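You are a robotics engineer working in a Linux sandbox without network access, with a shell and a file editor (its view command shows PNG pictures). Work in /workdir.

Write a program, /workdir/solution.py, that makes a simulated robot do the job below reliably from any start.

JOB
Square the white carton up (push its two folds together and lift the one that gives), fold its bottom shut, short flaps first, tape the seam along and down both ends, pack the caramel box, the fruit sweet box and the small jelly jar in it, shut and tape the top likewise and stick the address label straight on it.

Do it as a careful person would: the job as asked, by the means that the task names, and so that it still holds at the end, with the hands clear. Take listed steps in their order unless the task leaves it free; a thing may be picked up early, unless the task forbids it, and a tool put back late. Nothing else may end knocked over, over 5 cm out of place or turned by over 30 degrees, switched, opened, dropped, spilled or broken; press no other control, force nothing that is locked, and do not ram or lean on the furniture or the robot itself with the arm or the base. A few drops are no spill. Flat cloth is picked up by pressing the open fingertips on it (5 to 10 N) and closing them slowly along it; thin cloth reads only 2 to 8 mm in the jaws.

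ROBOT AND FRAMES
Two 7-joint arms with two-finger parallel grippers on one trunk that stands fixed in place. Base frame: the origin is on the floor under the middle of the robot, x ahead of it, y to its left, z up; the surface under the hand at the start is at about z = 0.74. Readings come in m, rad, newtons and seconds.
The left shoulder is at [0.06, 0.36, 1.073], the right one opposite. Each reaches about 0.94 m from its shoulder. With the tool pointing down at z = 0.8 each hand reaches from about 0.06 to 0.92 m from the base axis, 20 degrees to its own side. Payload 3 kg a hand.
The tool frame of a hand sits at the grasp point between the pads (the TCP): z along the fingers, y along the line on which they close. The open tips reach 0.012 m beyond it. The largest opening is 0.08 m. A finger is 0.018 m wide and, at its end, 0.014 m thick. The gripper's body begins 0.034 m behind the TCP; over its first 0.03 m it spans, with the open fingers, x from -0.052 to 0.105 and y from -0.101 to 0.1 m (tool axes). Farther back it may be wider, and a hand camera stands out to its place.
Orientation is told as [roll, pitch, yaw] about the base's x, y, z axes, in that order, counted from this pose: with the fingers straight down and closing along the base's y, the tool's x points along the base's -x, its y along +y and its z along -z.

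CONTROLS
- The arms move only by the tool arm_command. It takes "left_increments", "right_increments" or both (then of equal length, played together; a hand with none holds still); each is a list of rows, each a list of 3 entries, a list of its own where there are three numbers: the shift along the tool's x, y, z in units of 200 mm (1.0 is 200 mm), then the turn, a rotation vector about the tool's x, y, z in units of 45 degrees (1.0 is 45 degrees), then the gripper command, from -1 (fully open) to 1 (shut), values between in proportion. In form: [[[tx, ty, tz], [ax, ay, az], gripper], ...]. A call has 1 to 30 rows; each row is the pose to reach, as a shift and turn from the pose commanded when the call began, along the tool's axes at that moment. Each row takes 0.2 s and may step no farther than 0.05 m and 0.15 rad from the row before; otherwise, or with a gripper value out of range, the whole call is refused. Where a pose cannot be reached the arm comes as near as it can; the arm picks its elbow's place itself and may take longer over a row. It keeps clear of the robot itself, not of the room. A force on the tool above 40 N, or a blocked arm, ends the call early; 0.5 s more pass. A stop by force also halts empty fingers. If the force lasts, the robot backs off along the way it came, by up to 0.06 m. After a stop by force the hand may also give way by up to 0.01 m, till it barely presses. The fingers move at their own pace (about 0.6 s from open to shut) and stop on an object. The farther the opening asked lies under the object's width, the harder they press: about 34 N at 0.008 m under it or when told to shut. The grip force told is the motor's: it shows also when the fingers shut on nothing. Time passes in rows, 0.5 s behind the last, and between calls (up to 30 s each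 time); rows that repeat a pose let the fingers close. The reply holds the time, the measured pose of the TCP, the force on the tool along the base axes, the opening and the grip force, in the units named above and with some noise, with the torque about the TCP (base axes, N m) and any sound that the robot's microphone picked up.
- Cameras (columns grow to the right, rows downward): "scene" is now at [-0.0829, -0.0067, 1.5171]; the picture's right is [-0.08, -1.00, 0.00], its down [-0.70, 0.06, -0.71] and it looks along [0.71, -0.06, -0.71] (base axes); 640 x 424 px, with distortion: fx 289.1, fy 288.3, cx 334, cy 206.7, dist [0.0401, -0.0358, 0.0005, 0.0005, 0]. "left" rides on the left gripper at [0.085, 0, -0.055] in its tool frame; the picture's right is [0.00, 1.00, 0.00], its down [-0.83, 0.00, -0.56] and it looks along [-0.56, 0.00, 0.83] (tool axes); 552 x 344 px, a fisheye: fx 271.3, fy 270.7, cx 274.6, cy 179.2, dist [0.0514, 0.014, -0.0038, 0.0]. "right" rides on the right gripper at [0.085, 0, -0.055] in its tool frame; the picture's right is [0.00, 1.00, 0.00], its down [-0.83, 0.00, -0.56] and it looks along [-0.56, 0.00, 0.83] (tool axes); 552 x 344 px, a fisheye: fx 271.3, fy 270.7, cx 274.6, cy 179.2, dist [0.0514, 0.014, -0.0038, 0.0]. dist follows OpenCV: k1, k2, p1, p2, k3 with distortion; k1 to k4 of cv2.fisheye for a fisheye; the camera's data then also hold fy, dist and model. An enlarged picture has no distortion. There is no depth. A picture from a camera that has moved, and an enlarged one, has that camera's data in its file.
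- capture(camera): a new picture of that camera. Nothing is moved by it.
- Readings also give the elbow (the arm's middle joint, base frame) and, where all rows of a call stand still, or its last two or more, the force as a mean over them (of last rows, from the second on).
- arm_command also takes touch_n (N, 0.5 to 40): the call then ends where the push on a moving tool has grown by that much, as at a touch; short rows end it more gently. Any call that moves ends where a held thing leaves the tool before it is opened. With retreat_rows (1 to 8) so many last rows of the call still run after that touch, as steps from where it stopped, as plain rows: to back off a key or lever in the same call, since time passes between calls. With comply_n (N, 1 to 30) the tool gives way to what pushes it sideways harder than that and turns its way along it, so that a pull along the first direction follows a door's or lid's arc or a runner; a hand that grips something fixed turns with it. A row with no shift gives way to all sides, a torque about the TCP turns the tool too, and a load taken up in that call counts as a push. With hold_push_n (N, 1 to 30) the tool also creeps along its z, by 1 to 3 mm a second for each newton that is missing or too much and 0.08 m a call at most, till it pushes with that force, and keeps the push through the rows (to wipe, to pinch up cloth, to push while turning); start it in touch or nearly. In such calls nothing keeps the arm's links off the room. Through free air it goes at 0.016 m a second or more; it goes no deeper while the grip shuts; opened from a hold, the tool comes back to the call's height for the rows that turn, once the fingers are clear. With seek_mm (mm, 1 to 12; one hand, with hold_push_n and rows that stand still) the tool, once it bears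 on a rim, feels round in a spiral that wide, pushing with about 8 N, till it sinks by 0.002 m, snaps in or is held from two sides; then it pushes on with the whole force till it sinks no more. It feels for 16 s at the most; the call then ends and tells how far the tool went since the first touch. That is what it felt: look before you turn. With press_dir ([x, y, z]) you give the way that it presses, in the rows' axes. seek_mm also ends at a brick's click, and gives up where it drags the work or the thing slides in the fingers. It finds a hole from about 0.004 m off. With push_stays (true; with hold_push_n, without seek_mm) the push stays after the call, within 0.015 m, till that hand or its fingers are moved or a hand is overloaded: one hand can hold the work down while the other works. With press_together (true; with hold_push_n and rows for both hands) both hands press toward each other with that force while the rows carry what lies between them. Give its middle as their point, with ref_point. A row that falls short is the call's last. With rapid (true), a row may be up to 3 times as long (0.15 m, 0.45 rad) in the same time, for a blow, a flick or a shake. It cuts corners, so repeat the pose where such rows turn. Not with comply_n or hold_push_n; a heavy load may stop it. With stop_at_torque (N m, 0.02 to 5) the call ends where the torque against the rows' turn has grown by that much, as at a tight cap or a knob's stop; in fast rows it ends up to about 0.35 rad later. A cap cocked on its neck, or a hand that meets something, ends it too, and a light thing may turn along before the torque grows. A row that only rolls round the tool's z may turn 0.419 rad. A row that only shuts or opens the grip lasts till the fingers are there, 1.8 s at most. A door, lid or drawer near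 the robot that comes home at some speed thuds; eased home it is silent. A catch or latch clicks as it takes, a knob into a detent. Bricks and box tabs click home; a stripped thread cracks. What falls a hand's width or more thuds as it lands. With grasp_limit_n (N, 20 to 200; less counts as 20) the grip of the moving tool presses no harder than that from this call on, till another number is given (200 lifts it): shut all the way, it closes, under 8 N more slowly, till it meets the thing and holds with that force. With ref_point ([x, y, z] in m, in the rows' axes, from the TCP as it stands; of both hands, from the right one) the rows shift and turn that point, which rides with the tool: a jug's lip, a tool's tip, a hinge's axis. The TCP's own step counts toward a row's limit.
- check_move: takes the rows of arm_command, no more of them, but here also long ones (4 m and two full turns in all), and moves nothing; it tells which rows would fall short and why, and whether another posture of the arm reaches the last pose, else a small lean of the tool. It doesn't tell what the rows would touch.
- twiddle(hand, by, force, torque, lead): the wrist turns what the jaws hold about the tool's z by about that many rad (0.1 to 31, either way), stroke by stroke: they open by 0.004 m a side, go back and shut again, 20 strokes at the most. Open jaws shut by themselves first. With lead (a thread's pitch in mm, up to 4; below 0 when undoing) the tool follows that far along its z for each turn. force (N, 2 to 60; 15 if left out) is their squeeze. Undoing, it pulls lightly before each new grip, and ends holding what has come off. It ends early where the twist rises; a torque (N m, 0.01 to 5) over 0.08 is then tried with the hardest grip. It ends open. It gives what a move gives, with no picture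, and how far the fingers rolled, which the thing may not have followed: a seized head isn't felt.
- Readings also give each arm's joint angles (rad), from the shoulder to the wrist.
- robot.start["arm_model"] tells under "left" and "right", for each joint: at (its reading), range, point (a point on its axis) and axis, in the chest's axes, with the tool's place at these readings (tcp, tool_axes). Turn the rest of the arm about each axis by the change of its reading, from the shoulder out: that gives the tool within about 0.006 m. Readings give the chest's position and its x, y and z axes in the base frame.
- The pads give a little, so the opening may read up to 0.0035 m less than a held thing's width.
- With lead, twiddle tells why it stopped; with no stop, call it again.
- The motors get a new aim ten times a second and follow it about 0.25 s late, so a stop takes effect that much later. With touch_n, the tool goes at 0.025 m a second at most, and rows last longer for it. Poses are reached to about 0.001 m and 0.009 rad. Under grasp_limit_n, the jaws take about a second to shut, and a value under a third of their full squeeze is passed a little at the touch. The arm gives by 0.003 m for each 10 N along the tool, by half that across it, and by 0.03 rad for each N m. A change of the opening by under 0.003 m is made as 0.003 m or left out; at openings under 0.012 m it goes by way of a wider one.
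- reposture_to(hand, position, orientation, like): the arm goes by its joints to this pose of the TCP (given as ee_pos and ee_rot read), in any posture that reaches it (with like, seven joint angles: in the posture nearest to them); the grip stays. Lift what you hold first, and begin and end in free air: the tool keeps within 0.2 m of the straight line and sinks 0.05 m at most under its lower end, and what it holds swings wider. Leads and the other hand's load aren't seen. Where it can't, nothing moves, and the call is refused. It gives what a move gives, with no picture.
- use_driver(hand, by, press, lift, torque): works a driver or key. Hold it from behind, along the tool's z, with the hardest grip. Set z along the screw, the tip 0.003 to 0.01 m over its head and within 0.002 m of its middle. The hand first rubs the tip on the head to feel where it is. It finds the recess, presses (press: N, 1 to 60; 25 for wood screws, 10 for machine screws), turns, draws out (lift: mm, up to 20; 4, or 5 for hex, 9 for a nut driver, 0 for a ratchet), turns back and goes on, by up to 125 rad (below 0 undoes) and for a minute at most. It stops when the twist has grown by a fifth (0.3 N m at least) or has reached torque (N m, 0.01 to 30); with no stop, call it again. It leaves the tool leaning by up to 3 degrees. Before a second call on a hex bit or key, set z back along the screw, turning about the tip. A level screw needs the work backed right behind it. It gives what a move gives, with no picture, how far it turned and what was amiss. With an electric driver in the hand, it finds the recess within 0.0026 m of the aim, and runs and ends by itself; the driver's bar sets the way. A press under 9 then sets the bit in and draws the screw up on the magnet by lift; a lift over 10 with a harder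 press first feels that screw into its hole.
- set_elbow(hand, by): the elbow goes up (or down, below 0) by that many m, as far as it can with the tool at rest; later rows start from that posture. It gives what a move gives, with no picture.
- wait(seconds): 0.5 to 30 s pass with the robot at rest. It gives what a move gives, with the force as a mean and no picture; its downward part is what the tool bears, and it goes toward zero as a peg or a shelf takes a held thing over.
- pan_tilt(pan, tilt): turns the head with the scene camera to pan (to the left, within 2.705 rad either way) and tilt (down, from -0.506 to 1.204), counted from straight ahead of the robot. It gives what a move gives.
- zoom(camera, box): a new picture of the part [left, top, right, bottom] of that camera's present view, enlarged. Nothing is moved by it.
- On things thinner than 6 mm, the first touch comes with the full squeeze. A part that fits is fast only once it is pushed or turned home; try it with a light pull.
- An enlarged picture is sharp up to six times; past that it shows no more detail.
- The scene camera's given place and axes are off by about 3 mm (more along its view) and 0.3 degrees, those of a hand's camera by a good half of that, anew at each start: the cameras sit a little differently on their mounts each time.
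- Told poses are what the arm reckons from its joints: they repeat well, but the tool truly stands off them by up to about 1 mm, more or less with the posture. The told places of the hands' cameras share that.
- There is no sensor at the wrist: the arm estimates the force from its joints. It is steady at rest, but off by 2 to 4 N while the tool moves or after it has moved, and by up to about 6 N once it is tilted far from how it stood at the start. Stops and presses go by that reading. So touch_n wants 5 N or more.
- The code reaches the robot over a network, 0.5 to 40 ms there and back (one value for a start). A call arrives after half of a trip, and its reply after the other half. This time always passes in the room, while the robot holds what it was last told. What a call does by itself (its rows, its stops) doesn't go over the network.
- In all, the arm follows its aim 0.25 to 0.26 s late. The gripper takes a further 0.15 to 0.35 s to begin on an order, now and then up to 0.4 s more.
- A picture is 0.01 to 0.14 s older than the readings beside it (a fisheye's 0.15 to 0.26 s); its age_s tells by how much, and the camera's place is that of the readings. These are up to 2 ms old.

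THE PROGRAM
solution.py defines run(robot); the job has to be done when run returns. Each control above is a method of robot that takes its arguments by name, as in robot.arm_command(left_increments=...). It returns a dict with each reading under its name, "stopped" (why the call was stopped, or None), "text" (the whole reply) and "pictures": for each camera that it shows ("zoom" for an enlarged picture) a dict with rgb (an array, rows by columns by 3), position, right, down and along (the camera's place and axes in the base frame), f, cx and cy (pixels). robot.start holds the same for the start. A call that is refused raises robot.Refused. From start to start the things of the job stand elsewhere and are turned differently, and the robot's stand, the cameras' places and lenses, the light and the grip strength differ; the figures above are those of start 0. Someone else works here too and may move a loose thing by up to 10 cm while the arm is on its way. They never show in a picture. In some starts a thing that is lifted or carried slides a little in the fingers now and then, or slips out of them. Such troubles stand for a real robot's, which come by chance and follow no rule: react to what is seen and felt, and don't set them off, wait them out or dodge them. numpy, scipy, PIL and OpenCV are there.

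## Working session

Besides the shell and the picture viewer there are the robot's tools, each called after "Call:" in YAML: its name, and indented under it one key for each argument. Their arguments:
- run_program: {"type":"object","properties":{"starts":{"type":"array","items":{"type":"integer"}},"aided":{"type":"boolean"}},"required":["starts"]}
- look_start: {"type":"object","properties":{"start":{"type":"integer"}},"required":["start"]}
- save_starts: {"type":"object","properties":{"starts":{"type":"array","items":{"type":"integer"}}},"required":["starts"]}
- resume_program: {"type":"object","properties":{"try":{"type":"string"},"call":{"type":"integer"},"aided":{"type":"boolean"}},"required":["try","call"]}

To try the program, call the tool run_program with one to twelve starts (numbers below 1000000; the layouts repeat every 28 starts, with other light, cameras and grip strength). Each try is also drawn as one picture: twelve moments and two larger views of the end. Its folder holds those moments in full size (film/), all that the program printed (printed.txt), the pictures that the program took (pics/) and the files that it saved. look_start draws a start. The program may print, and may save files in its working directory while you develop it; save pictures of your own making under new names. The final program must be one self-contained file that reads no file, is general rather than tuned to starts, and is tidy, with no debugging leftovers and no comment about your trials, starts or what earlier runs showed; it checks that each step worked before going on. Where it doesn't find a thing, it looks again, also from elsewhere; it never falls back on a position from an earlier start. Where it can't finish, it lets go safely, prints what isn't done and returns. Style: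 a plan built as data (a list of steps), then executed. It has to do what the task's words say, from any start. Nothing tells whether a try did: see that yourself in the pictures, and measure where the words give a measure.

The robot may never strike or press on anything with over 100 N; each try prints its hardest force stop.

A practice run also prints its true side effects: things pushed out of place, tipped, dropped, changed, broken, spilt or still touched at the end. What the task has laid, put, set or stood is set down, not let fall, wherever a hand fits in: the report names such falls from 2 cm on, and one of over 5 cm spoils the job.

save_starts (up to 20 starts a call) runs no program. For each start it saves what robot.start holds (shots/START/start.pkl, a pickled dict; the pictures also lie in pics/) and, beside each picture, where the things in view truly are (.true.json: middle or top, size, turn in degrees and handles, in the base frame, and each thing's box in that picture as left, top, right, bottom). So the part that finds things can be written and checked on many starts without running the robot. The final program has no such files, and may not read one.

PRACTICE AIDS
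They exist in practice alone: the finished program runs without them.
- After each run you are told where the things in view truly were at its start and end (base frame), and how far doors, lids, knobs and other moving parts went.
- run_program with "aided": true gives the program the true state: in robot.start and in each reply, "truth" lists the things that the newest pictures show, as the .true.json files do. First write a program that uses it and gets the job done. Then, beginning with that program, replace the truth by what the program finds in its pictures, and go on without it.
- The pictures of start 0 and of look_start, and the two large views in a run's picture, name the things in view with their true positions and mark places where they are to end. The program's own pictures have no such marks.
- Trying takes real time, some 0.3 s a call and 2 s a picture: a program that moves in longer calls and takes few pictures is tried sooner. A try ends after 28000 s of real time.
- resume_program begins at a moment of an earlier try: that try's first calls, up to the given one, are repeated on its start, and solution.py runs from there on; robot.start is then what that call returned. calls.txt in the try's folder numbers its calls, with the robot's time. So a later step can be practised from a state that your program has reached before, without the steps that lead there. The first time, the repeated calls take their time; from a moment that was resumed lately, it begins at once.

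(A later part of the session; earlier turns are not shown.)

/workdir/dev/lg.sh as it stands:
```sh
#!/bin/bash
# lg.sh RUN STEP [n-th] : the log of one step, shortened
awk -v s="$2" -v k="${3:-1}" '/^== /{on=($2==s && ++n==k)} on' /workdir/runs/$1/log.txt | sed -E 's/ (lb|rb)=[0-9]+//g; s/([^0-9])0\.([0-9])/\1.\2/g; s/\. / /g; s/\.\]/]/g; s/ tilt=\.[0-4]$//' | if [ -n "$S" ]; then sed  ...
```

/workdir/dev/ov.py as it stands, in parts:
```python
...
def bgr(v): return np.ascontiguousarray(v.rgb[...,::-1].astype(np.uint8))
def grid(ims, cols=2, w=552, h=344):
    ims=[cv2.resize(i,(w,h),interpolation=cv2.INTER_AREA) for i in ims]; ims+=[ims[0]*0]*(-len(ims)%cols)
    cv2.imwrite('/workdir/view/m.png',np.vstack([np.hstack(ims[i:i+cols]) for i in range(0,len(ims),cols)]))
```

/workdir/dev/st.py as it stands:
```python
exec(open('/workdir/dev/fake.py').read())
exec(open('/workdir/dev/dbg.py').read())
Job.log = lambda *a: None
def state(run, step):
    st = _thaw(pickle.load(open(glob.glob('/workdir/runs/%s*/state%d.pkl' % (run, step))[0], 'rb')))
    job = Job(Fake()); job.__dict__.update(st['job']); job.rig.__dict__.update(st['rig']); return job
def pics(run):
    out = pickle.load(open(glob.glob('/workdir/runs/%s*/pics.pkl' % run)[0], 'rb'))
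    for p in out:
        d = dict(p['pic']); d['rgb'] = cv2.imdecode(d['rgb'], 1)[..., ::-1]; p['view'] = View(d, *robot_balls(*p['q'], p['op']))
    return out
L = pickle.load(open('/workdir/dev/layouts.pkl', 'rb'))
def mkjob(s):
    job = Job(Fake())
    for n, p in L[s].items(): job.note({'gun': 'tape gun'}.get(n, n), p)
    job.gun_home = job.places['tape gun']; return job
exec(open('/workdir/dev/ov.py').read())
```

Call:
run_program:
  starts: [23,10,15,2,20,1,5,9,11,12]
  aided: true

```text
start 23: the program ran to its end; ended at 834 s after 390 calls; force stops 0; side effects: none; picture: runs/069_start23/film.png
truly, at the start (base frame, m): white carton middle [0.632, 0.153, 0.742], turned -80.0 degrees; caramel box middle [0.644, 0.353, 0.757], turned -37.0 degrees; white carton inside top [0.586, 0.144, 0.828], turned -80.0 degrees; fruit sweet box middle [0.562, 0.469, 0.755], turned 99.0 degrees; small jelly jar middle [0.737, 0.413, 0.769], turned -138.0 degrees; address label middle [0.741, -0.358, 0.815], turned -100.0 degrees; white carton back bottom flap middle [0.569, -0.032, 0.752], turned to 0.0 degrees (shut 90.0, open 0.0); white carton back wall middle [0.663, -0.014, 0.752], turned to 178.0 degrees (shut 90.0, open 0.0); white carton front bottom flap middle [0.538, 0.135, 0.742], turned to 0.0 degrees (shut 90.0, open 0.0); white carton left bottom flap middle [0.535, 0.171, 0.749], turned to 0.0 degrees (shut 90.0, open 0.0); white carton left wall middle [0.626, 0.187, 0.749], turned to 2.0 degrees (shut 90.0, open 0.0); white carton back top flap middle [0.758, 0.003, 0.752], turned to 0.0 degrees (shut 90.0, open 0.0); white carton front top flap middle [0.727, 0.17, 0.742], turned to 0.0 degrees (shut 90.0, open 0.0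); white carton left top flap middle [0.717, 0.204, 0.749], turned to 0.0 degrees (shut 90.0, open 0.0); red tape gun middle [0.807, -0.164, 0.769], turned 3.0 degrees
truly, at the end (base frame, m): white carton middle [0.524, 0.053, 0.879], turned -57.0 degrees; caramel box middle [0.452, 0.686, 0.757], turned 10.0 degrees; white carton inside top [0.597, 0.1, 0.926], turned -57.0 degrees; fruit sweet box middle [0.517, 0.598, 0.755], turned -170.0 degrees; small jelly jar middle [0.76, 0.743, 0.769], turned -127.0 degrees; address label middle [0.741, -0.358, 0.815], turned -100.0 degrees
truly, parts that move: white carton back bottom flap turns from 90 (shut) to 0 (open) degrees: 0 at the start, -2.8 to 90.7 on the way, 90.7 at the end; white carton back wall turns from 90 (shut) to 0 (open) degrees: 178 at the start, 45 to 178 on the way, 90.8 at the end; white carton front bottom flap turns from 90 (shut) to 0 (open) degrees: 0 at the start, 0 to 90.9 on the way, 90.8 at the end; white carton left bottom flap turns from 90 (shut) to 0 (open) degrees: 0 at the start, 0 to 169.3 on the way, 103.8 at the end; white carton left wall turns from 90 (shut) to 0 (open) degrees: 2 at the start, 2 to 135 on the way, 89.2 at the end; white carton back top flap turns from 90 (shut) to 0 (open) degrees: 0 at the start, 0 to 2 on the way, 1 at the end; white carton front top flap turns from 90 (shut) to 0 (open) degrees: 0 at the start, -0.7 to 1.1 on the way, 0 at the end; white carton left top flap turns from 90 (shut) to 0 (open) degrees: 0 at the start, 0 to 0 on the way, -0 at the end
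FAILED 13 #239 the tape does not cover the seam and both ends []
FAILED 13 #314 the tape does not cover the seam and both ends []
FAILED 13 #387 the tape does not cover the seam and both ends []
GAVE UP
END #390 real 1143

start 10: the program ran to its end; ended at 1086 s after 528 calls; force stops 0; side effects: none; picture: runs/069_start10/film.png
truly, at the start (base frame, m): white carton middle [0.632, 0.102, 0.742], turned -79.0 degrees; caramel box middle [0.644, 0.309, 0.757], turned -171.0 degrees; white carton inside top [0.586, 0.093, 0.828], turned -79.0 degrees; fruit sweet box middle [0.771, 0.413, 0.755], turned 37.0 degrees; small jelly jar middle [0.76, 0.278, 0.769], turned 71.0 degrees; address label middle [0.651, -0.435, 0.815], turned -120.0 degrees; white carton back bottom flap middle [0.57, -0.083, 0.752], turned to 0.0 degrees (shut 90.0, open 0.0); white carton back wall middle [0.665, -0.065, 0.752], turned to 178.0 degrees (shut 90.0, open 0.0); white carton back top flap middle [0.759, -0.046, 0.752], turned to 0.0 degrees (shut 90.0, open 0.0); red tape gun middle [0.746, -0.284, 0.769], turned -5.0 degrees; white carton front bottom flap middle [0.537, 0.084, 0.742], turned to 0.0 degrees (shut 90.0, open 0.0); white carton left bottom flap middle [0.535, 0.119, 0.749], turned to 0.0 degrees (shut 90.0, open 0.0); white carton left wall middle [0.625, 0.136, 0.749], turned to 2.0 degrees (shut 90.0, open 0.0); white carton front top flap middle [0.727, 0.12, 0.742], turned to 0.0 degrees (shut 90.0, open 0.0); label feeder middle [0.674, -0.448, 0.777], turned -120.0 degrees; white carton left top flap middle [0.716, 0.154, 0.749], turned to 0.0 degrees (shut 90.0, open 0.0)
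truly, at the end (base frame, m): white carton middle [0.665, 0.104, 0.795], turned -55.0 degrees; address label middle [0.628, 0.079, 0.849], turned 35.0 degrees; white carton left top flap middle [0.547, 0.12, 0.836], turned to 100.2 degrees (shut 90.0, open 0.0); white carton back top flap middle [0.557, 0.031, 0.847], turned to 90.7 degrees (shut 90.0, open 0.0); white carton right top flap middle [0.639, -0.01, 0.836], turned to 101.0 degrees (shut 90.0, open 0.0); white carton front top flap middle [0.629, 0.08, 0.847], turned to 90.8 degrees (shut 90.0, open 0.0); white carton left wall middle [0.523, 0.155, 0.795], turned to 90.5 degrees (shut 90.0, open 0.0); white carton back wall middle [0.521, 0.006, 0.795], turned to 89.5 degrees (shut 90.0, open 0.0); white carton right wall middle [0.663, -0.045, 0.795], turned to 90.5 degrees (shut 90.0, open 0.0); red tape gun middle [0.735, -0.271, 0.769], turned -7.0 degrees
truly, parts that move: white carton back bottom flap turns from 90 (shut) to 0 (open) degrees: 0 at the start, -2.9 to 90.8 on the way, 90 at the end; white carton back wall turns from 90 (shut) to 0 (open) degrees: 178 at the start, 45 to 178 on the way, 89.5 at the end; white carton back top flap turns from 90 (shut) to 0 (open) degrees: 0 at the start, 0 to 90.8 on the way, 90.7 at the end; white carton front bottom flap turns from 90 (shut) to 0 (open) degrees: 0 at the start, 0 to 90.9 on the way, 90 at the end; white carton left bottom flap turns from 90 (shut) to 0 (open) degrees: 0 at the start, 0 to 163.8 on the way, 89.8 at the end; white carton left wall turns from 90 (shut) to 0 (open) degrees: 2 at the start, 2 to 135 on the way, 90.5 at the end; white carton front top flap turns from 90 (shut) to 0 (open) degrees: 0 at the start, -0.9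 to 90.8 on the way, 90.8 at the end; white carton left top flap turns from 90 (shut) to 0 (open) degrees: 0 at the start, 0 to 163.8 on the way, 100.2 at the end
END #528 real 1445

start 15: the program ran to its end; ended at 1123 s after 551 calls; force stops 1, the hardest at 46 N; side effects: none; picture: runs/069_start15/film.png
truly, at the start (base frame, m): white carton middle [0.72, -0.116, 0.742], turned -99.0 degrees; caramel box middle [0.902, 0.175, 0.757], turned 127.0 degrees; white carton inside top [0.674, -0.109, 0.828], turned -99.0 degrees; fruit sweet box middle [0.751, 0.065, 0.755], turned -163.0 degrees; small jelly jar middle [0.765, 0.22, 0.769], turned -47.0 degrees; address label middle [0.565, -0.603, 0.815], turned -99.0 degrees; white carton back bottom flap middle [0.599, -0.269, 0.752], turned to 0.0 degrees (shut 90.0, open 0.0); white carton back wall middle [0.695, -0.284, 0.752], turned to 178.0 degrees (shut 90.0, open 0.0); white carton front bottom flap middle [0.625, -0.101, 0.742], turned to 0.0 degrees (shut 90.0, open 0.0); white carton left bottom flap middle [0.634, -0.067, 0.749], turned to 0.0 degrees (shut 90.0, open 0.0); white carton left wall middle [0.726, -0.081, 0.749], turned to 2.0 degrees (shut 90.0, open 0.0); white carton back top flap middle [0.79, -0.298, 0.752], turned to 0.0 degrees (shut 90.0, open 0.0); red tape gun middle [0.697, -0.491, 0.769], turned -9.0 degrees; white carton front top flap middle [0.816, -0.13, 0.742], turned to 0.0 degrees (shut 90.0, open 0.0); label feeder middle [0.591, -0.607, 0.777], turned -99.0 degrees
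truly, at the end (base frame, m): white carton middle [0.733, 0.079, 0.795], turned -60.0 degrees; address label middle [0.697, 0.056, 0.85], turned 30.0 degrees; white carton left top flap middle [0.619, 0.103, 0.844], turned to 90.0 degrees (shut 90.0, open 0.0); white carton back top flap middle [0.621, 0.013, 0.848], turned to 90.3 degrees (shut 90.0, open 0.0); white carton right top flap middle [0.698, -0.033, 0.839], turned to 96.6 degrees (shut 90.0, open 0.0); white carton front top flap middle [0.696, 0.058, 0.848], turned to 90.3 degrees (shut 90.0, open 0.0); white carton left wall middle [0.597, 0.14, 0.795], turned to 89.7 degrees (shut 90.0, open 0.0); white carton back wall middle [0.584, -0.009, 0.795], turned to 90.3 degrees (shut 90.0, open 0.0); white carton right wall middle [0.72, -0.07, 0.795], turned to 89.7 degrees (shut 90.0, open 0.0)
truly, parts that move: white carton back bottom flap turns from 90 (shut) to 0 (open) degrees: 0 at the start, -2.7 to 90.7 on the way, 90 at the end; white carton back wall turns from 90 (shut) to 0 (open) degrees: 178 at the start, 45 to 178 on the way, 90.3 at the end; white carton front bottom flap turns from 90 (shut) to 0 (open) degrees: 0 at the start, 0 to 90.6 on the way, 90 at the end; white carton left bottom flap turns from 90 (shut) to 0 (open) degrees: 0 at the start, 0 to 163.5 on the way, 89.7 at the end; white carton left wall turns from 90 (shut) to 0 (open) degrees: 2 at the start, 2 to 135 on the way, 89.7 at the end; white carton back top flap turns from 90 (shut) to 0 (open) degrees: 0 at the start, 0 to 90.3 on the way, 90.3 at the end; white carton front top flap turns from 90 (shut) to 0 (open) degrees: 0 at the start, -0.7 to 90.3 on the way, 90.3 at the end; white carton left top flap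 turns from 90 (shut) to 0 (open) degrees: 0 at the start, 0 to 140.1 on the way, 90 at the end
FAILED 22 #457 the right arm was stopped on its way ['put', 'approach', 'travel']
END #550 real 1475

start 2: the program ran to its end; ended at 1366 s after 663 calls; force stops 1, the hardest at 42 N; side effects: none; picture: runs/069_start2/film.png
truly, at the start (base frame, m): caramel box middle [0.496, 0.497, 0.757], turned 99.0 degrees; white carton inside top [0.61, 0.231, 0.828], turned -85.0 degrees; fruit sweet box middle [0.597, 0.531, 0.755], turned -155.0 degrees; small jelly jar middle [0.59, 0.412, 0.769], turned -170.0 degrees; address label middle [0.622, -0.275, 0.815], turned -85.0 degrees; white carton back bottom flap middle [0.576, 0.057, 0.752], turned to 0.0 degrees (shut 90.0, open 0.0); white carton right bottom flap middle [0.583, 0.023, 0.745], turned to -0.0 degrees (shut 90.0, open 0.0); white carton back wall middle [0.672, 0.066, 0.752], turned to 178.0 degrees (shut 90.0, open 0.0); red tape gun middle [0.724, -0.135, 0.769], turned 5.0 degrees; white carton back top flap middle [0.768, 0.074, 0.752], turned to 0.0 degrees (shut 90.0, open 0.0); white carton left bottom flap middle [0.562, 0.262, 0.749], turned to 0.0 degrees (shut 90.0, open 0.0); label feeder middle [0.648, -0.273, 0.777], turned -85.0 degrees; white carton front bottom flap middle [0.561, 0.227, 0.742], turned to 0.0 degrees (shut 90.0, open 0.0); white carton left wall middle [0.654, 0.27, 0.749], turned to 2.0 degrees (shut 90.0, open 0.0)
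truly, at the end (base frame, m): white carton middle [0.641, 0.251, 0.795], turned -57.0 degrees; address label middle [0.6, 0.224, 0.85], turned -148.0 degrees; white carton left top flap middle [0.525, 0.269, 0.844], turned to 90.0 degrees (shut 90.0, open 0.0); white carton back top flap middle [0.531, 0.179, 0.848], turned to 90.2 degrees (shut 90.0, open 0.0); white carton right top flap middle [0.611, 0.136, 0.835], turned to 102.3 degrees (shut 90.0, open 0.0); white carton front top flap middle [0.604, 0.227, 0.848], turned to 90.2 degrees (shut 90.0, open 0.0); white carton left wall middle [0.501, 0.305, 0.795], turned to 90.0 degrees (shut 90.0, open 0.0); white carton back wall middle [0.495, 0.156, 0.795], turned to 90.0 degrees (shut 90.0, open 0.0); white carton right wall middle [0.634, 0.101, 0.795], turned to 90.0 degrees (shut 90.0, open 0.0); red tape gun middle [0.713, -0.132, 0.769], turned 2.0 degrees
truly, parts that move: white carton back bottom flap turns from 90 (shut) to 0 (open) degrees: 0 at the start, -2.8 to 90.7 on the way, 90 at the end; white carton right bottom flap turns from 90 (shut) to 0 (open) degrees: -0 at the start, -0 to 168.7 on the way, 89.7 at the end; white carton back wall turns from 90 (shut) to 0 (open) degrees: 178 at the start, 45 to 178 on the way, 90 at the end; white carton back top flap turns from 90 (shut) to 0 (open) degrees: 0 at the start, 0 to 90.3 on the way, 90.2 at the end; white carton left bottom flap turns from 90 (shut) to 0 (open) degrees: 0 at the start, 0 to 160.1 on the way, 89.7 at the end; white carton front bottom flap turns from 90 (shut) to 0 (open) degrees: 0 at the start, 0 to 90.9 on the way, 90 at the end; white carton left wall turns from 90 (shut) to 0 (open) degrees: 2 at the start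, 2 to 135 on the way, 90 at the end; white carton left top flap turns from 90 (shut) to 0 (open) degrees: 0 at the start, 0 to 140.1 on the way, 90 at the end
FAILED 19 #445 the long flaps catch on the short ones []
END #663 real 1707

start 20: the program ran to its end; ended at 1070 s after 509 calls; force stops 0; side effects: none; picture: runs/069_start20/film.png
truly, at the start (base frame, m): white carton middle [0.556, -0.059, 0.742], turned -78.0 degrees; caramel box middle [0.693, 0.192, 0.757], turned 68.0 degrees; white carton inside top [0.51, -0.068, 0.828], turned -78.0 degrees; fruit sweet box middle [0.559, 0.241, 0.755], turned 117.0 degrees; small jelly jar middle [0.862, 0.005, 0.769], turned 155.0 degrees; address label middle [0.476, -0.594, 0.815], turned -94.0 degrees; white carton back bottom flap middle [0.496, -0.244, 0.752], turned to 0.0 degrees (shut 90.0, open 0.0); white carton back wall middle [0.59, -0.225, 0.752], turned to 178.0 degrees (shut 90.0, open 0.0); white carton left wall middle [0.549, -0.024, 0.749], turned to 2.0 degrees (shut 90.0, open 0.0); white carton left top flap middle [0.64, -0.006, 0.749], turned to 0.0 degrees (shut 90.0, open 0.0); white carton back top flap middle [0.685, -0.206, 0.752], turned to 0.0 degrees (shut 90.0, open 0.0); white carton left bottom flap middle [0.459, -0.043, 0.749], turned to 0.0 degrees (shut 90.0, open 0.0); white carton front top flap middle [0.651, -0.039, 0.742], turned to 0.0 degrees (shut 90.0, open 0.0); white carton front bottom flap middle [0.462, -0.078, 0.742], turned to 0.0 degrees (shut 90.0, open 0.0); red tape gun middle [0.759, -0.453, 0.769], turned -1.0 degrees; label feeder middle [0.502, -0.596, 0.777], turned -94.0 degrees
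truly, at the end (base frame, m): white carton middle [0.642, 0.076, 0.795], turned -59.0 degrees; address label middle [0.607, 0.053, 0.849], turned 30.0 degrees; white carton left top flap middle [0.528, 0.1, 0.836], turned to 100.6 degrees (shut 90.0, open 0.0); white carton back top flap middle [0.531, 0.008, 0.847], turned to 90.7 degrees (shut 90.0, open 0.0); white carton right top flap middle [0.608, -0.037, 0.836], turned to 101.3 degrees (shut 90.0, open 0.0); white carton front top flap middle [0.605, 0.054, 0.847], turned to 90.7 degrees (shut 90.0, open 0.0); white carton left wall middle [0.506, 0.136, 0.795], turned to 89.3 degrees (shut 90.0, open 0.0); white carton back wall middle [0.494, -0.014, 0.795], turned to 90.7 degrees (shut 90.0, open 0.0); white carton right wall middle [0.63, -0.074, 0.795], turned to 89.3 degrees (shut 90.0, open 0.0)
truly, parts that move: white carton back bottom flap turns from 90 (shut) to 0 (open) degrees: 0 at the start, -2.7 to 90.8 on the way, 90 at the end; white carton back wall turns from 90 (shut) to 0 (open) degrees: 178 at the start, 45 to 178 on the way, 90.7 at the end; white carton left wall turns from 90 (shut) to 0 (open) degrees: 2 at the start, 2 to 135 on the way, 89.3 at the end; white carton left top flap turns from 90 (shut) to 0 (open) degrees: 0 at the start, 0 to 164.2 on the way, 100.6 at the end; white carton back top flap turns from 90 (shut) to 0 (open) degrees: 0 at the start, -0.3 to 90.8 on the way, 90.7 at the end; white carton left bottom flap turns from 90 (shut) to 0 (open) degrees: 0 at the start, 0 to 166.8 on the way, 89.7 at the end; white carton front top flap turns from 90 (shut) to 0 (open) degrees: 0 at the start, -1 to 90.8 on the way, 90.7 at the end; white carton front bottom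 flap turns from 90 (shut) to 0 (open) degrees: 0 at the start, 0 to 90.8 on the way, 90 at the end
FAILED 16 #303 the fruit sweet box catches on something in the carton []
END #508 real 1436

start 1: the program ran to its end; ended at 1251 s after 606 calls; force stops 0; side effects: none; picture: runs/069_start1/film.png
truly, at the start (base frame, m): white carton middle [0.642, 0.184, 0.742], turned -78.0 degrees; caramel box middle [0.806, 0.354, 0.757], turned -178.0 degrees; white carton inside top [0.596, 0.174, 0.828], turned -78.0 degrees; fruit sweet box middle [0.692, 0.449, 0.755], turned 82.0 degrees; small jelly jar middle [0.497, 0.469, 0.769], turned 136.0 degrees; address label middle [0.671, -0.326, 0.815], turned -78.0 degrees; white carton left bottom flap middle [0.544, 0.199, 0.749], turned to 0.0 degrees (shut 90.0, open 0.0); white carton front bottom flap middle [0.548, 0.164, 0.742], turned to 0.0 degrees (shut 90.0, open 0.0); white carton back bottom flap middle [0.584, -0.002, 0.752], turned to 0.0 degrees (shut 90.0, open 0.0); white carton right bottom flap middle [0.595, -0.036, 0.745], turned to -0.0 degrees (shut 90.0, open 0.0); white carton left wall middle [0.635, 0.218, 0.749], turned to 2.0 degrees (shut 90.0, open 0.0); white carton back wall middle [0.678, 0.018, 0.752], turned to 178.0 degrees (shut 90.0, open 0.0); white carton left top flap middle [0.725, 0.238, 0.749], turned to 0.0 degrees (shut 90.0, open 0.0)
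truly, at the end (base frame, m): white carton middle [0.648, 0.178, 0.795], turned -57.0 degrees; address label middle [0.613, 0.151, 0.85], turned -147.0 degrees; white carton left top flap middle [0.534, 0.197, 0.835], turned to 102.5 degrees (shut 90.0, open 0.0); white carton back top flap middle [0.541, 0.104, 0.848], turned to 90.6 degrees (shut 90.0, open 0.0); white carton right top flap middle [0.619, 0.062, 0.836], turned to 101.3 degrees (shut 90.0, open 0.0); white carton front top flap middle [0.612, 0.154, 0.848], turned to 90.7 degrees (shut 90.0, open 0.0); white carton left wall middle [0.51, 0.231, 0.795], turned to 88.7 degrees (shut 90.0, open 0.0); white carton back wall middle [0.505, 0.08, 0.795], turned to 91.3 degrees (shut 90.0, open 0.0); white carton right wall middle [0.642, 0.027, 0.795], turned to 88.7 degrees (shut 90.0, open 0.0); red tape gun middle [0.753, -0.174, 0.769], turned 13.0 degrees
truly, parts that move: white carton left bottom flap turns from 90 (shut) to 0 (open) degrees: 0 at the start, 0 to 168.9 on the way, 89.7 at the end; white carton front bottom flap turns from 90 (shut) to 0 (open) degrees: 0 at the start, 0 to 90.8 on the way, 90 at the end; white carton back bottom flap turns from 90 (shut) to 0 (open) degrees: 0 at the start, -2.9 to 90.7 on the way, 90 at the end; white carton right bottom flap turns from 90 (shut) to 0 (open) degrees: -0 at the start, -0 to 164.2 on the way, 89.7 at the end; white carton left wall turns from 90 (shut) to 0 (open) degrees: 2 at the start, 2 to 135 on the way, 88.7 at the end; white carton back wall turns from 90 (shut) to 0 (open) degrees: 178 at the start, 45 to 178 on the way, 91.3 at the end; white carton left top flap turns from 90 (shut) to 0 (open) degrees: 0 at the start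, 0 to 167.3 on the way, 102.5 at the end; white carton front top flap turns from 90 (shut) to 0 (open) degrees: 0 at the start, -1.4 to 90.7 on the way, 90.7 at the end
END #605 real 1627

start 5: the program ran to its end; ended at 604 s after 291 calls; force stops 0; side effects: none; picture: runs/069_start5/film.png
truly, at the start (base frame, m): white carton middle [0.616, 0.287, 0.742], turned -60.0 degrees; caramel box middle [0.508, 0.521, 0.757], turned 114.0 degrees; white carton inside top [0.575, 0.264, 0.828], turned -60.0 degrees; fruit sweet box middle [0.628, 0.548, 0.755], turned -104.0 degrees; small jelly jar middle [0.747, 0.625, 0.769], turned 154.0 degrees; address label middle [0.729, -0.224, 0.815], turned -75.0 degrees; white carton back bottom flap middle [0.616, 0.092, 0.752], turned to 0.0 degrees (shut 90.0, open 0.0); red tape gun middle [0.754, -0.044, 0.769], turned 13.0 degrees; white carton back wall middle [0.7, 0.139, 0.752], turned to 178.0 degrees (shut 90.0, open 0.0); label feeder middle [0.754, -0.217, 0.777], turned -75.0 degrees; white carton back top flap middle [0.784, 0.186, 0.752], turned to 0.0 degrees (shut 90.0, open 0.0); white carton front bottom flap middle [0.532, 0.239, 0.742], turned to 0.0 degrees (shut 90.0, open 0.0); white carton left bottom flap middle [0.518, 0.272, 0.749], turned to 0.0 degrees (shut 90.0, open 0.0); white carton left wall middle [0.599, 0.317, 0.749], turned to 2.0 degrees (shut 90.0, open 0.0); white carton left top flap middle [0.679, 0.363, 0.749], turned to 0.0 degrees (shut 90.0, open 0.0); white carton front top flap middle [0.7, 0.334, 0.742], turned to 0.0 degrees (shut 90.0, open 0.0)
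truly, at the end (base frame, m): white carton middle [0.563, 0.067, 0.879], turned -57.0 degrees; caramel box middle [0.427, 0.823, 0.757], turned -166.0 degrees; white carton inside top [0.636, 0.114, 0.926], turned -57.0 degrees; fruit sweet box middle [0.545, 0.85, 0.755], turned -77.0 degrees; small jelly jar middle [0.747, 0.625, 0.769], turned 154.0 degrees; address label middle [0.729, -0.224, 0.815], turned -75.0 degrees
truly, parts that move: white carton back bottom flap turns from 90 (shut) to 0 (open) degrees: 0 at the start, -2.7 to 90.7 on the way, 90.7 at the end; white carton back wall turns from 90 (shut) to 0 (open) degrees: 178 at the start, 45 to 178 on the way, 91.1 at the end; white carton back top flap turns from 90 (shut) to 0 (open) degrees: 0 at the start, -0.1 to 0.9 on the way, 0.7 at the end; white carton front bottom flap turns from 90 (shut) to 0 (open) degrees: 0 at the start, 0 to 90.8 on the way, 90.8 at the end; white carton left bottom flap turns from 90 (shut) to 0 (open) degrees: 0 at the start, 0 to 169.1 on the way, 103.7 at the end; white carton left wall turns from 90 (shut) to 0 (open) degrees: 2 at the start, 2 to 135 on the way, 88.9 at the end; white carton left top flap turns from 90 (shut) to 0 (open) degrees: 0 at the start, 0 to 0 on the way, 0 at the end; white carton front top flap turns from 90 (shut) to 0 (open) degrees: 0 at the start, 0 to 1.3 on the way, 0.6 at the end
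FAILED 13 #287 the tape does not cover the seam and both ends []
FAILED 10 #290 the right arm finds no way there ['slide_gun', 'slide', 'reach_for']
FAILED 10 #290 the right arm finds no way there ['slide_gun', 'slide', 'reach_for']
FAILED 10 #290 the right arm finds no way there ['slide_gun', 'slide', 'reach_for']
GAVE UP
END #290 real 793

start 9: the program ran to its end; ended at 643 s after 322 calls; force stops 0; side effects: none; picture: runs/069_start9/film.png
truly, at the start (base frame, m): white carton middle [0.61, -0.104, 0.742], turned -101.0 degrees; caramel box middle [0.578, 0.121, 0.757], turned -165.0 degrees; white carton inside top [0.564, -0.094, 0.828], turned -101.0 degrees; fruit sweet box middle [0.75, 0.127, 0.755], turned -66.0 degrees; small jelly jar middle [0.844, 0.02, 0.769], turned -143.0 degrees; address label middle [0.464, -0.61, 0.815], turned -112.0 degrees; red tape gun middle [0.55, -0.469, 0.769], turned -10.0 degrees; white carton back wall middle [0.576, -0.27, 0.752], turned to 178.0 degrees (shut 90.0, open 0.0); white carton back top flap middle [0.67, -0.289, 0.752], turned to 0.0 degrees (shut 90.0, open 0.0); white carton back bottom flap middle [0.482, -0.251, 0.752], turned to 0.0 degrees (shut 90.0, open 0.0); label feeder middle [0.488, -0.62, 0.777], turned -112.0 degrees; white carton left wall middle [0.617, -0.069, 0.749], turned to 2.0 degrees (shut 90.0, open 0.0); white carton left bottom flap middle [0.526, -0.051, 0.749], turned to 0.0 degrees (shut 90.0, open 0.0); leaflet middle [0.921, -0.285, 0.873], turned -107.0 degrees; white carton left top flap middle [0.707, -0.088, 0.749], turned to 0.0 degrees (shut 90.0, open 0.0); white carton front top flap middle [0.704, -0.123, 0.742], turned to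 0.0 degrees (shut 90.0, open 0.0)
truly, at the end (base frame, m): white carton middle [0.503, -0.001, 0.879], turned -53.0 degrees; caramel box middle [0.629, 0.476, 0.757], turned 169.0 degrees; white carton inside top [0.572, 0.051, 0.926], turned -53.0 degrees; fruit sweet box middle [0.656, 0.37, 0.755], turned -11.0 degrees; small jelly jar middle [0.891, 0.423, 0.769], turned -124.0 degrees; address label middle [0.464, -0.61, 0.815], turned -112.0 degrees; label feeder middle [0.488, -0.62, 0.777], turned -112.0 degrees
truly, parts that move: white carton back wall turns from 90 (shut) to 0 (open) degrees: 178 at the start, 45 to 178 on the way, 91 at the end; white carton back top flap turns from 90 (shut) to 0 (open) degrees: 0 at the start, 0 to 1.4 on the way, 0.9 at the end; white carton back bottom flap turns from 90 (shut) to 0 (open) degrees: 0 at the start, -2.9 to 90.7 on the way, 90.7 at the end; white carton left wall turns from 90 (shut) to 0 (open) degrees: 2 at the start, 2 to 135 on the way, 89 at the end; white carton left bottom flap turns from 90 (shut) to 0 (open) degrees: 0 at the start, 0 to 168 on the way, 103 at the end; white carton left top flap turns from 90 (shut) to 0 (open) degrees: 0 at the start, 0 to 0 on the way, 0 at the end; white carton front top flap turns from 90 (shut) to 0 (open) degrees: 0 at the start, 0 to 1 on the way, 0.4 at the end; white carton front bottom flap turns from 90 (shut) to 0 (open) degrees: 0 at the start, 0 to 90.8 on the way, 90.8 at the end
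FAILED 14 #265 the carton has moved ['close_in', 'confirm']
FAILED 14 #290 the carton has moved ['close_in', 'confirm']
FAILED 14 #314 the carton has moved ['close_in', 'confirm']
GAVE UP
END #322 real 809

start 11: the program ran to its end; ended at 1211 s after 586 calls; force stops 0; side effects: none; picture: runs/069_start11/film.png
truly, at the start (base frame, m): white carton middle [0.6, 0.176, 0.742], turned -85.0 degrees; caramel box middle [0.522, 0.499, 0.757], turned -149.0 degrees; white carton inside top [0.554, 0.172, 0.828], turned -85.0 degrees; fruit sweet box middle [0.672, 0.497, 0.755], turned -36.0 degrees; small jelly jar middle [0.821, 0.435, 0.769], turned 153.0 degrees; address label middle [0.542, -0.348, 0.815], turned -97.0 degrees; white carton back wall middle [0.615, 0.007, 0.752], turned to 178.0 degrees (shut 90.0, open 0.0); white carton back top flap middle [0.711, 0.015, 0.752], turned to 0.0 degrees (shut 90.0, open 0.0); white carton back bottom flap middle [0.519, -0.002, 0.752], turned to 0.0 degrees (shut 90.0, open 0.0); red tape gun middle [0.685, -0.171, 0.769], turned 3.0 degrees; white carton front top flap middle [0.696, 0.184, 0.742], turned to 0.0 degrees (shut 90.0, open 0.0); white carton left wall middle [0.597, 0.211, 0.749], turned to 2.0 degrees (shut 90.0, open 0.0); white carton left top flap middle [0.689, 0.219, 0.749], turned to 0.0 degrees (shut 90.0, open 0.0); white carton front bottom flap middle [0.504, 0.167, 0.742], turned to 0.0 degrees (shut 90.0, open 0.0); white carton left bottom flap middle [0.505, 0.203, 0.749], turned to 0.0 degrees (shut 90.0, open 0.0); leaflet middle [1.036, 0.142, 0.873], turned -73.0 degrees
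truly, at the end (base frame, m): white carton middle [0.65, 0.186, 0.795], turned -54.0 degrees; address label middle [0.615, 0.159, 0.849], turned -145.0 degrees; white carton left top flap middle [0.534, 0.199, 0.837], turned to 99.6 degrees (shut 90.0, open 0.0); white carton back top flap middle [0.545, 0.109, 0.847], turned to 90.8 degrees (shut 90.0, open 0.0); white carton right top flap middle [0.627, 0.07, 0.835], turned to 101.7 degrees (shut 90.0, open 0.0); white carton front top flap middle [0.615, 0.161, 0.848], turned to 90.7 degrees (shut 90.0, open 0.0); white carton left wall middle [0.509, 0.234, 0.795], turned to 89.5 degrees (shut 90.0, open 0.0); white carton back wall middle [0.51, 0.083, 0.795], turned to 90.5 degrees (shut 90.0, open 0.0); white carton right wall middle [0.651, 0.036, 0.795], turned to 89.5 degrees (shut 90.0, open 0.0); red tape gun middle [0.693, -0.156, 0.769], turned 3.0 degrees
truly, parts that move: white carton back wall turns from 90 (shut) to 0 (open) degrees: 178 at the start, 45 to 178 on the way, 90.5 at the end; white carton back top flap turns from 90 (shut) to 0 (open) degrees: 0 at the start, 0 to 90.9 on the way, 90.8 at the end; white carton back bottom flap turns from 90 (shut) to 0 (open) degrees: 0 at the start, -2.9 to 90.9 on the way, 90 at the end; white carton front top flap turns from 90 (shut) to 0 (open) degrees: 0 at the start, -0.1 to 90.8 on the way, 90.7 at the end; white carton left wall turns from 90 (shut) to 0 (open) degrees: 2 at the start, 2 to 135 on the way, 89.5 at the end; white carton left top flap turns from 90 (shut) to 0 (open) degrees: 0 at the start, 0 to 162.8 on the way, 99.6 at the end; white carton front bottom flap turns from 90 (shut) to 0 (open) degrees: 0 at the start, 0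 to 90.8 on the way, 90 at the end; white carton left bottom flap turns from 90 (shut) to 0 (open) degrees: 0 at the start, 0 to 162 on the way, 89.7 at the end
FAILED 21 #415 an arm cannot follow its path ['roll', '_play2', 'play']
FAILED 27 #530 an arm cannot follow its path ['move', '_play2', 'play']
END #586 real 1624

start 12: the program ran to its end; ended at 51 s after 13 calls; force stops 0; side effects: none; picture: runs/069_start12/film.png
truly, at the start (base frame, m): white carton middle [0.652, 0.291, 0.742], turned -78.0 degrees; caramel box middle [0.473, 0.517, 0.757], turned 18.0 degrees; white carton inside top [0.606, 0.281, 0.828], turned -78.0 degrees; fruit sweet box middle [0.606, 0.634, 0.755], turned -84.0 degrees; small jelly jar middle [0.766, 0.535, 0.769], turned -62.0 degrees; address label middle [0.68, -0.219, 0.815], turned -78.0 degrees; white carton right bottom flap middle [0.605, 0.071, 0.745], turned to -0.0 degrees (shut 90.0, open 0.0); white carton back bottom flap middle [0.594, 0.105, 0.752], turned to 0.0 degrees (shut 90.0, open 0.0); white carton back wall middle [0.688, 0.125, 0.752], turned to 178.0 degrees (shut 90.0, open 0.0); red tape gun middle [0.763, -0.068, 0.769], turned 12.0 degrees; label feeder middle [0.705, -0.214, 0.777], turned -78.0 degrees; white carton back top flap middle [0.782, 0.145, 0.752], turned to 0.0 degrees (shut 90.0, open 0.0); white carton left bottom flap middle [0.555, 0.306, 0.749], turned to 0.0 degrees (shut 90.0, open 0.0); white carton front bottom flap middle [0.558, 0.271, 0.742], turned to 0.0 degrees (shut 90.0, open 0.0); white carton left wall middle [0.645, 0.325, 0.749], turned to 2.0 degrees (shut 90.0, open 0.0); white carton front top flap middle [0.746, 0.311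, 0.742], turned to 0.0 degrees (shut 90.0, open 0.0)
truly, at the end (base frame, m): white carton middle [0.652, 0.291, 0.742], turned -78.0 degrees; caramel box middle [0.473, 0.517, 0.757], turned 18.0 degrees; white carton inside top [0.606, 0.281, 0.828], turned -78.0 degrees; fruit sweet box middle [0.606, 0.634, 0.755], turned -84.0 degrees; small jelly jar middle [0.766, 0.535, 0.769], turned -62.0 degrees; address label middle [0.68, -0.219, 0.815], turned -78.0 degrees
truly, parts that move: white carton right bottom flap turns from 90 (shut) to 0 (open) degrees: -0 at the start, -0 to -0 on the way, -0 at the end; white carton back bottom flap turns from 90 (shut) to 0 (open) degrees: 0 at the start, 0 to 0 on the way, 0 at the end; white carton back wall turns from 90 (shut) to 0 (open) degrees: 178 at the start, 178 to 178 on the way, 178 at the end; white carton back top flap turns from 90 (shut) to 0 (open) degrees: 0 at the start, 0 to 0 on the way, 0 at the end; white carton left bottom flap turns from 90 (shut) to 0 (open) degrees: 0 at the start, 0 to 0 on the way, 0 at the end; white carton front bottom flap turns from 90 (shut) to 0 (open) degrees: 0 at the start, 0 to 0 on the way, 0 at the end; white carton left wall turns from 90 (shut) to 0 (open) degrees: 2 at the start, 2 to 2 on the way, 2 at the end; white carton front top flap turns from 90 (shut) to 0 (open) degrees: 0 at the start, 0 to 0 on the way, 0 at the end
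FAILED 1 #7 there is no place where both arms can work on the carton []
FAILED 1 #10 there is no place where both arms can work on the carton []
FAILED 1 #13 there is no place where both arms can work on the carton []
GAVE UP
END #13 real 175
```

```bash
cd /workdir; export OMP_NUM_THREADS=1; grep -H -E "^#[0-9]+ tape " runs/069*/log.txt | sed -E 's/runs\/069_start//; s/\/log.txt//; s/ F .*//' | tr '\n' ';'; echo; cat dev/ov.py; cat > /tmp/t1.py <<'E'
exec(open('/workdir/dev/st.py').read())
ims=[]
for run,k in (('069_start23',1),('069_start5',1),('069_start20',1)):
    P=[p for p in pics(run) if p['tag']=='check the bottom tape']
    ims+=[bgr(p['view']) for p in P[2:4]]
grid(ims,2)
E
python3 /tmp/t1.py
```

```text
1:#285 tape 1.1937045;1:#287 tape 0.8700973;1:#507 tape 1.1882613;1:#509 tape 1.0243073;10:#246 tape 0.9909518;10:#249 tape 0.38104975;10:#462 tape 0.98459613;10:#465 tape 0.37631258;11:#227 tape 1.2070146;11:#230 tape 0.7458202;11:#483 tape 1.1665831;11:#486 tape 0.83070064;15:#247 tape 0.9722215;15:#250 tape 0.5639838;15:#473 tape 0.97382873;15:#475 tape 0.6136603;2:#286 tape 0.95347536;2:#288 tape 0.5423071;2:#561 tape 0.9713379;2:#563 tape 0.5203523;20:#227 tape 1.1264547;20:#229 tape 0.75091743;20:#456 tape 1.1235279;20:#458 tape 0.77862376;23:#239 tape -0.023133785;23:#314 tape -0.016288139;23:#387 tape -0.011811808;5:#287 tape -0.033472605;9:#248 tape 1.0193404;9:#250 tape 0.77962816;
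def overlay(v, pan):
    ac=pan.outward(v.eye); im=np.ascontiguousarray(v.rgb[...,::-1].astype(np.uint8))
    i,o=v.colours(pan.points-0.003*ac),v.colours(pan.points+0.003*ac)
    for x,y,a,k,ii,oo in zip(*v.pixels(pan.points),ac,pan.kinds,i,o):
        s=k(ii,oo)
        if norm(a)>0 and abs(x)<3000 and abs(y)<3000: cv2.circle(im,(int(x),int(y)),2,(255,0,0) if np.isnan(s) else (0,255,0) if s>0.15 else (0,0,255),-1)
    return im
def bgr(v): return np.ascontiguousarray(v.rgb[...,::-1].astype(np.uint8))
def grid(ims, cols=2, w=552, h=344):
    ims=[cv2.resize(i,(w,h),interpolation=cv2.INTER_AREA) for i in ims]; ims+=[ims[0]*0]*(-len(ims)%cols)
    cv2.imwrite('/workdir/view/m.png',np.vstack([np.hstack(ims[i:i+cols]) for i in range(0,len(ims),cols)]))
```

View /workdir/view/m.png

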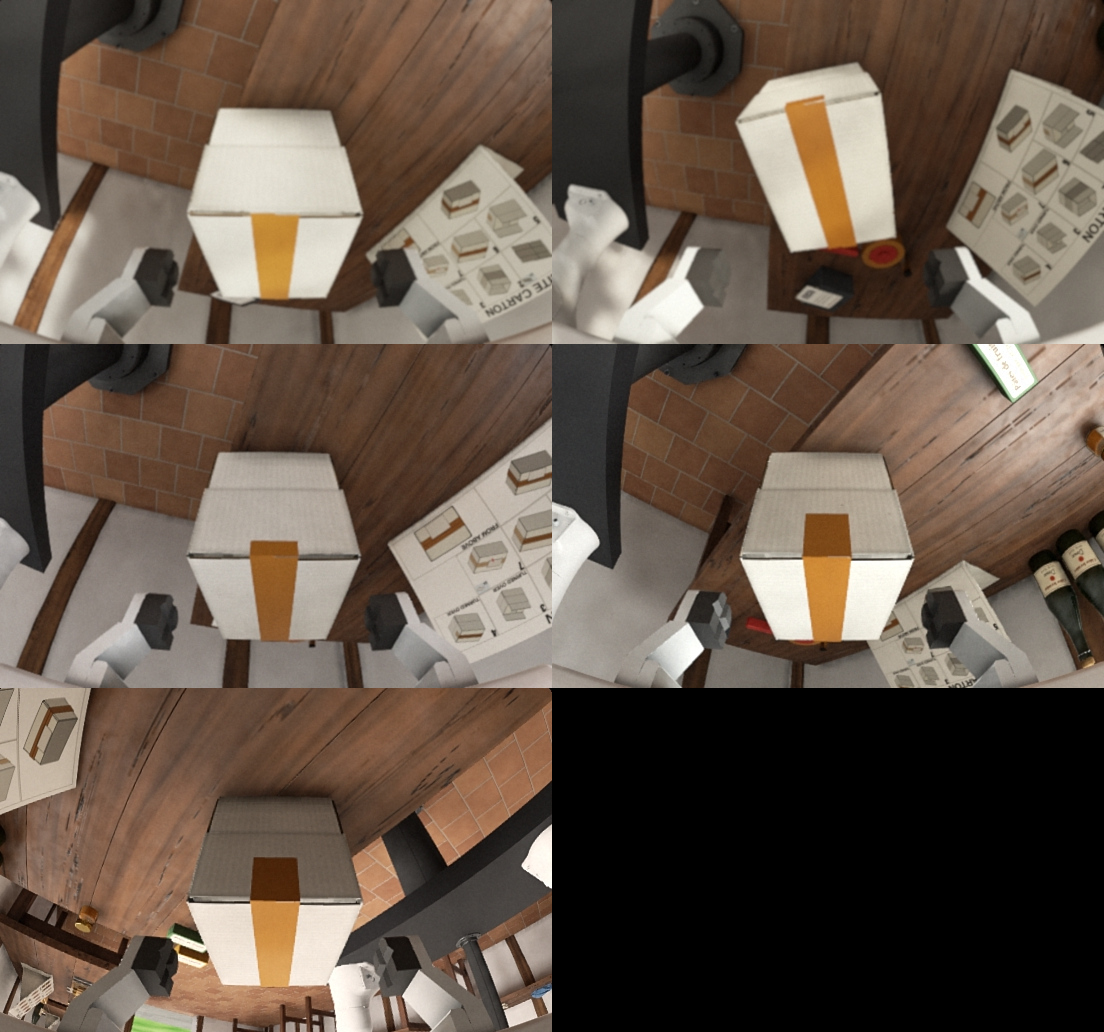

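```bash
cd /workdir && for a in "23 11 1" "23 11 2" "23 11 3" "5 11 1" "20 11 1"; do set -- $a; S=1 W=140 dev/lg.sh 069_start$1 $2 $3 | sed -E 's/ F \[[^]]*\]/ F/; s/ off / /' | tail -7 | head -6; S=1 W=140 dev/lg.sh 069_start$1 $2 $3 | sed -E 's/ F \[[^]]*\]/ F/; s/ off / /' | tail -1;  echo; done; ls runs/069_start23; sed -n 205,215p runs/069_start23/calls.txt | cut -c1-200
```

```text
#208 rolled [-3 7] .6 rol [-6 -0 10] w=22.9 M=.56 [ 0 -2 -0] F [ 3 1 10] fb=91
#209 rolled [-53 6] -1.0 rol [-50 -0 10] w=22.3 M=-.46 [-1 1 -0] F [ 4 1 10] fb=91
#210 rolled [-97 4] -1.1 rol [-95 -0 6] w=22.6 M=-.23 [-1 1 -0] F [2 3 7] fb=91
#211 rolled [-148 -7] .0 rol [-148 -0 -8] w=22.0 M=.57 [-1 -1 0] F [2 3 2]
#212 bear .0018 rol [-136 -2 -4] w=22.3 M=.86 [-1 -2 -0] F [-0 2 -1]
#213 rolled [-129 -53] .6 rol [-132 -0 -54] w=22.6 M=.77 [-0 -3 -0] F [-2 2 2]
#214 rolled [-128 -54] .7 rol [-135 0 -52] w=23.2 M=.81 [ 0 -4 0] F [-7 2 5]

#280 rolled [-3 7] .7 rol [-5 -1 10] w=22.3 M=.45 [ 1 -2 -1] F [3 1 7] fb=91
#281 rolled [-53 6] -.8 rol [-50 0 11] w=22.0 M=-.27 [-1 -0 -0] F [ 4 1 10] fb=91
#282 rolled [-97 3] -.7 rol [-96 -1 8] w=22.6 M=-.34 [-1 0 -0] F [3 3 6] fb=91
#283 rolled [-147 -6] .3 rol [-149 -1 -6] w=22.0 M=.44 [-1 -1 0] F [2 4 1] fb=91
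#284 bear .0019 rol [-135 -1 -1] w=22.3 M=.80 [-0 -2 -0] F [-2 2 1]
#285 rolled [-128 -52] .7 rol [-131 -1 -51] w=22.9 M=.91 [ 0 -4 0] F [-3 3 1]
#286 rolled [-126 -53] .9 rol [-133 -1 -49] w=23.2 M=.91 [ 1 -4 1] F [-9 3 6]

#356 rolled [-49 5] -.6 rol [-47 -0 10] w=22.3 M=-.34 [-2 -0 -1] F [ 2 3 11] fb=91
#357 rolled [-93 2] -.9 rol [-91 -1 7] w=22.6 M=-.35 [-2 1 -0] F [5 4 7] fb=91
#358 rolled [-142 -6] .3 rol [-144 -1 -5] w=22.0 M=.47 [-2 -1 -0] F [1 5 0] fb=91
#359 bear .0036 rol [-131 -1 -0] w=22.0 M=.78 [-2 -1 -0] F [-5 3 1] fb=91
#360 bear .0029 rol [-127 -1 -2] w=22.6 M=1.01 [-0 -2 -0] F [-3 4 1] fb=91
#361 rolled [-120 -52] 1.0 rol [-125 -1 -51] w=22.9 M=.85 [ 0 -3 -0] F [-4 2 0]
#362 rolled [-119 -53] 1.1 rol [-128 -1 -49] w=23.2 M=.77 [ 0 -4 0] F [-7 3 5]

#256 rolled [-60 7] -.7 rol [-57 -0 12] w=22.0 M=-.62 [-0 -1 -2] F [-0 -3 2]
#257 rolled [-104 5] -.9 rol [-102 -1 9] w=22.2 M=-.92 [-0 0 -1] F [-1 -3 -2]
#258 rolled [-155 -6] .3 rol [-156 -1 -5] w=22.0 M=.09 [-0 -1 -1] F [-1 -5 -9]
#259 bear .0036 rol [-143 -1 -2] w=22.0 M=.46 [-0 -2 -1] F [-5 -4 -8]
#260 bear .0029 rol [-141 -1 -2] w=22.4 M=.56 [ 1 -2 -1] F [-6 -5 -9]
#261 rolled [-135 -52] .9 rol [-139 -1 -52] w=22.7 M=.41 [ 1 -2 -1] F [-8 -3 -9]
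#262 rolled [-134 -53] 1.1 rol [-142 -1 -49] w=23.1 M=.64 [ 1 -3 0] F [-11 -2 -0]

#196 rolled [-48 3] -1.3 rol [-44 1 8] w=22.4 M=-.90 [-4 -0 0] F [ 1 -2 9]
#197 rolled [-92 1] -1.3 rol [-89 0 5] w=22.7 M=-.74 [-4 1 0] F [ 1 -2 3]
#198 rolled [-143 -9] -.0 rol [-143 1 -11] w=22.0 M=.05 [-3 -1 0] F [ 0 -2 -3]
#199 bear .0044 rol [-131 0 -7] w=22.0 M=.40 [-3 -1 0] F [-2 -2 -3]
#200 bear .0042 rol [-128 0 -8] w=22.4 M=.58 [-3 -1 1] F [-4 -3 -3]
#201 rolled [-122 -56] .8 rol [-127 1 -57] w=22.9 M=.33 [-2 -2 1] F [-5 -2 -4]
#202 rolled [-122 -57] .7 rol [-129 1 -54] w=23.3 M=.48 [-3 -3 1] F [-12 -3 5]

calls.txt
film
film.png
log.txt
pics
pics.pkl
printed.txt
solution.py
state1.pkl
state10.pkl
state11.pkl
state12.pkl
state13.pkl
state2.pkl
state3.pkl
state4.pkl
state5.pkl
state6.pkl
state7.pkl
state8.pkl
state9.pkl
205 439.5 s arm_command
206 441.2 s arm_command
207 442.7 s arm_command
208 449.2 s arm_command
209 455.7 s arm_command
210 462.2 s arm_command
211 466.1 s arm_command
212 467.6 s arm_command
213 474.1 s arm_command
214 476.2 s arm_command
215 478.3 s arm_command
```

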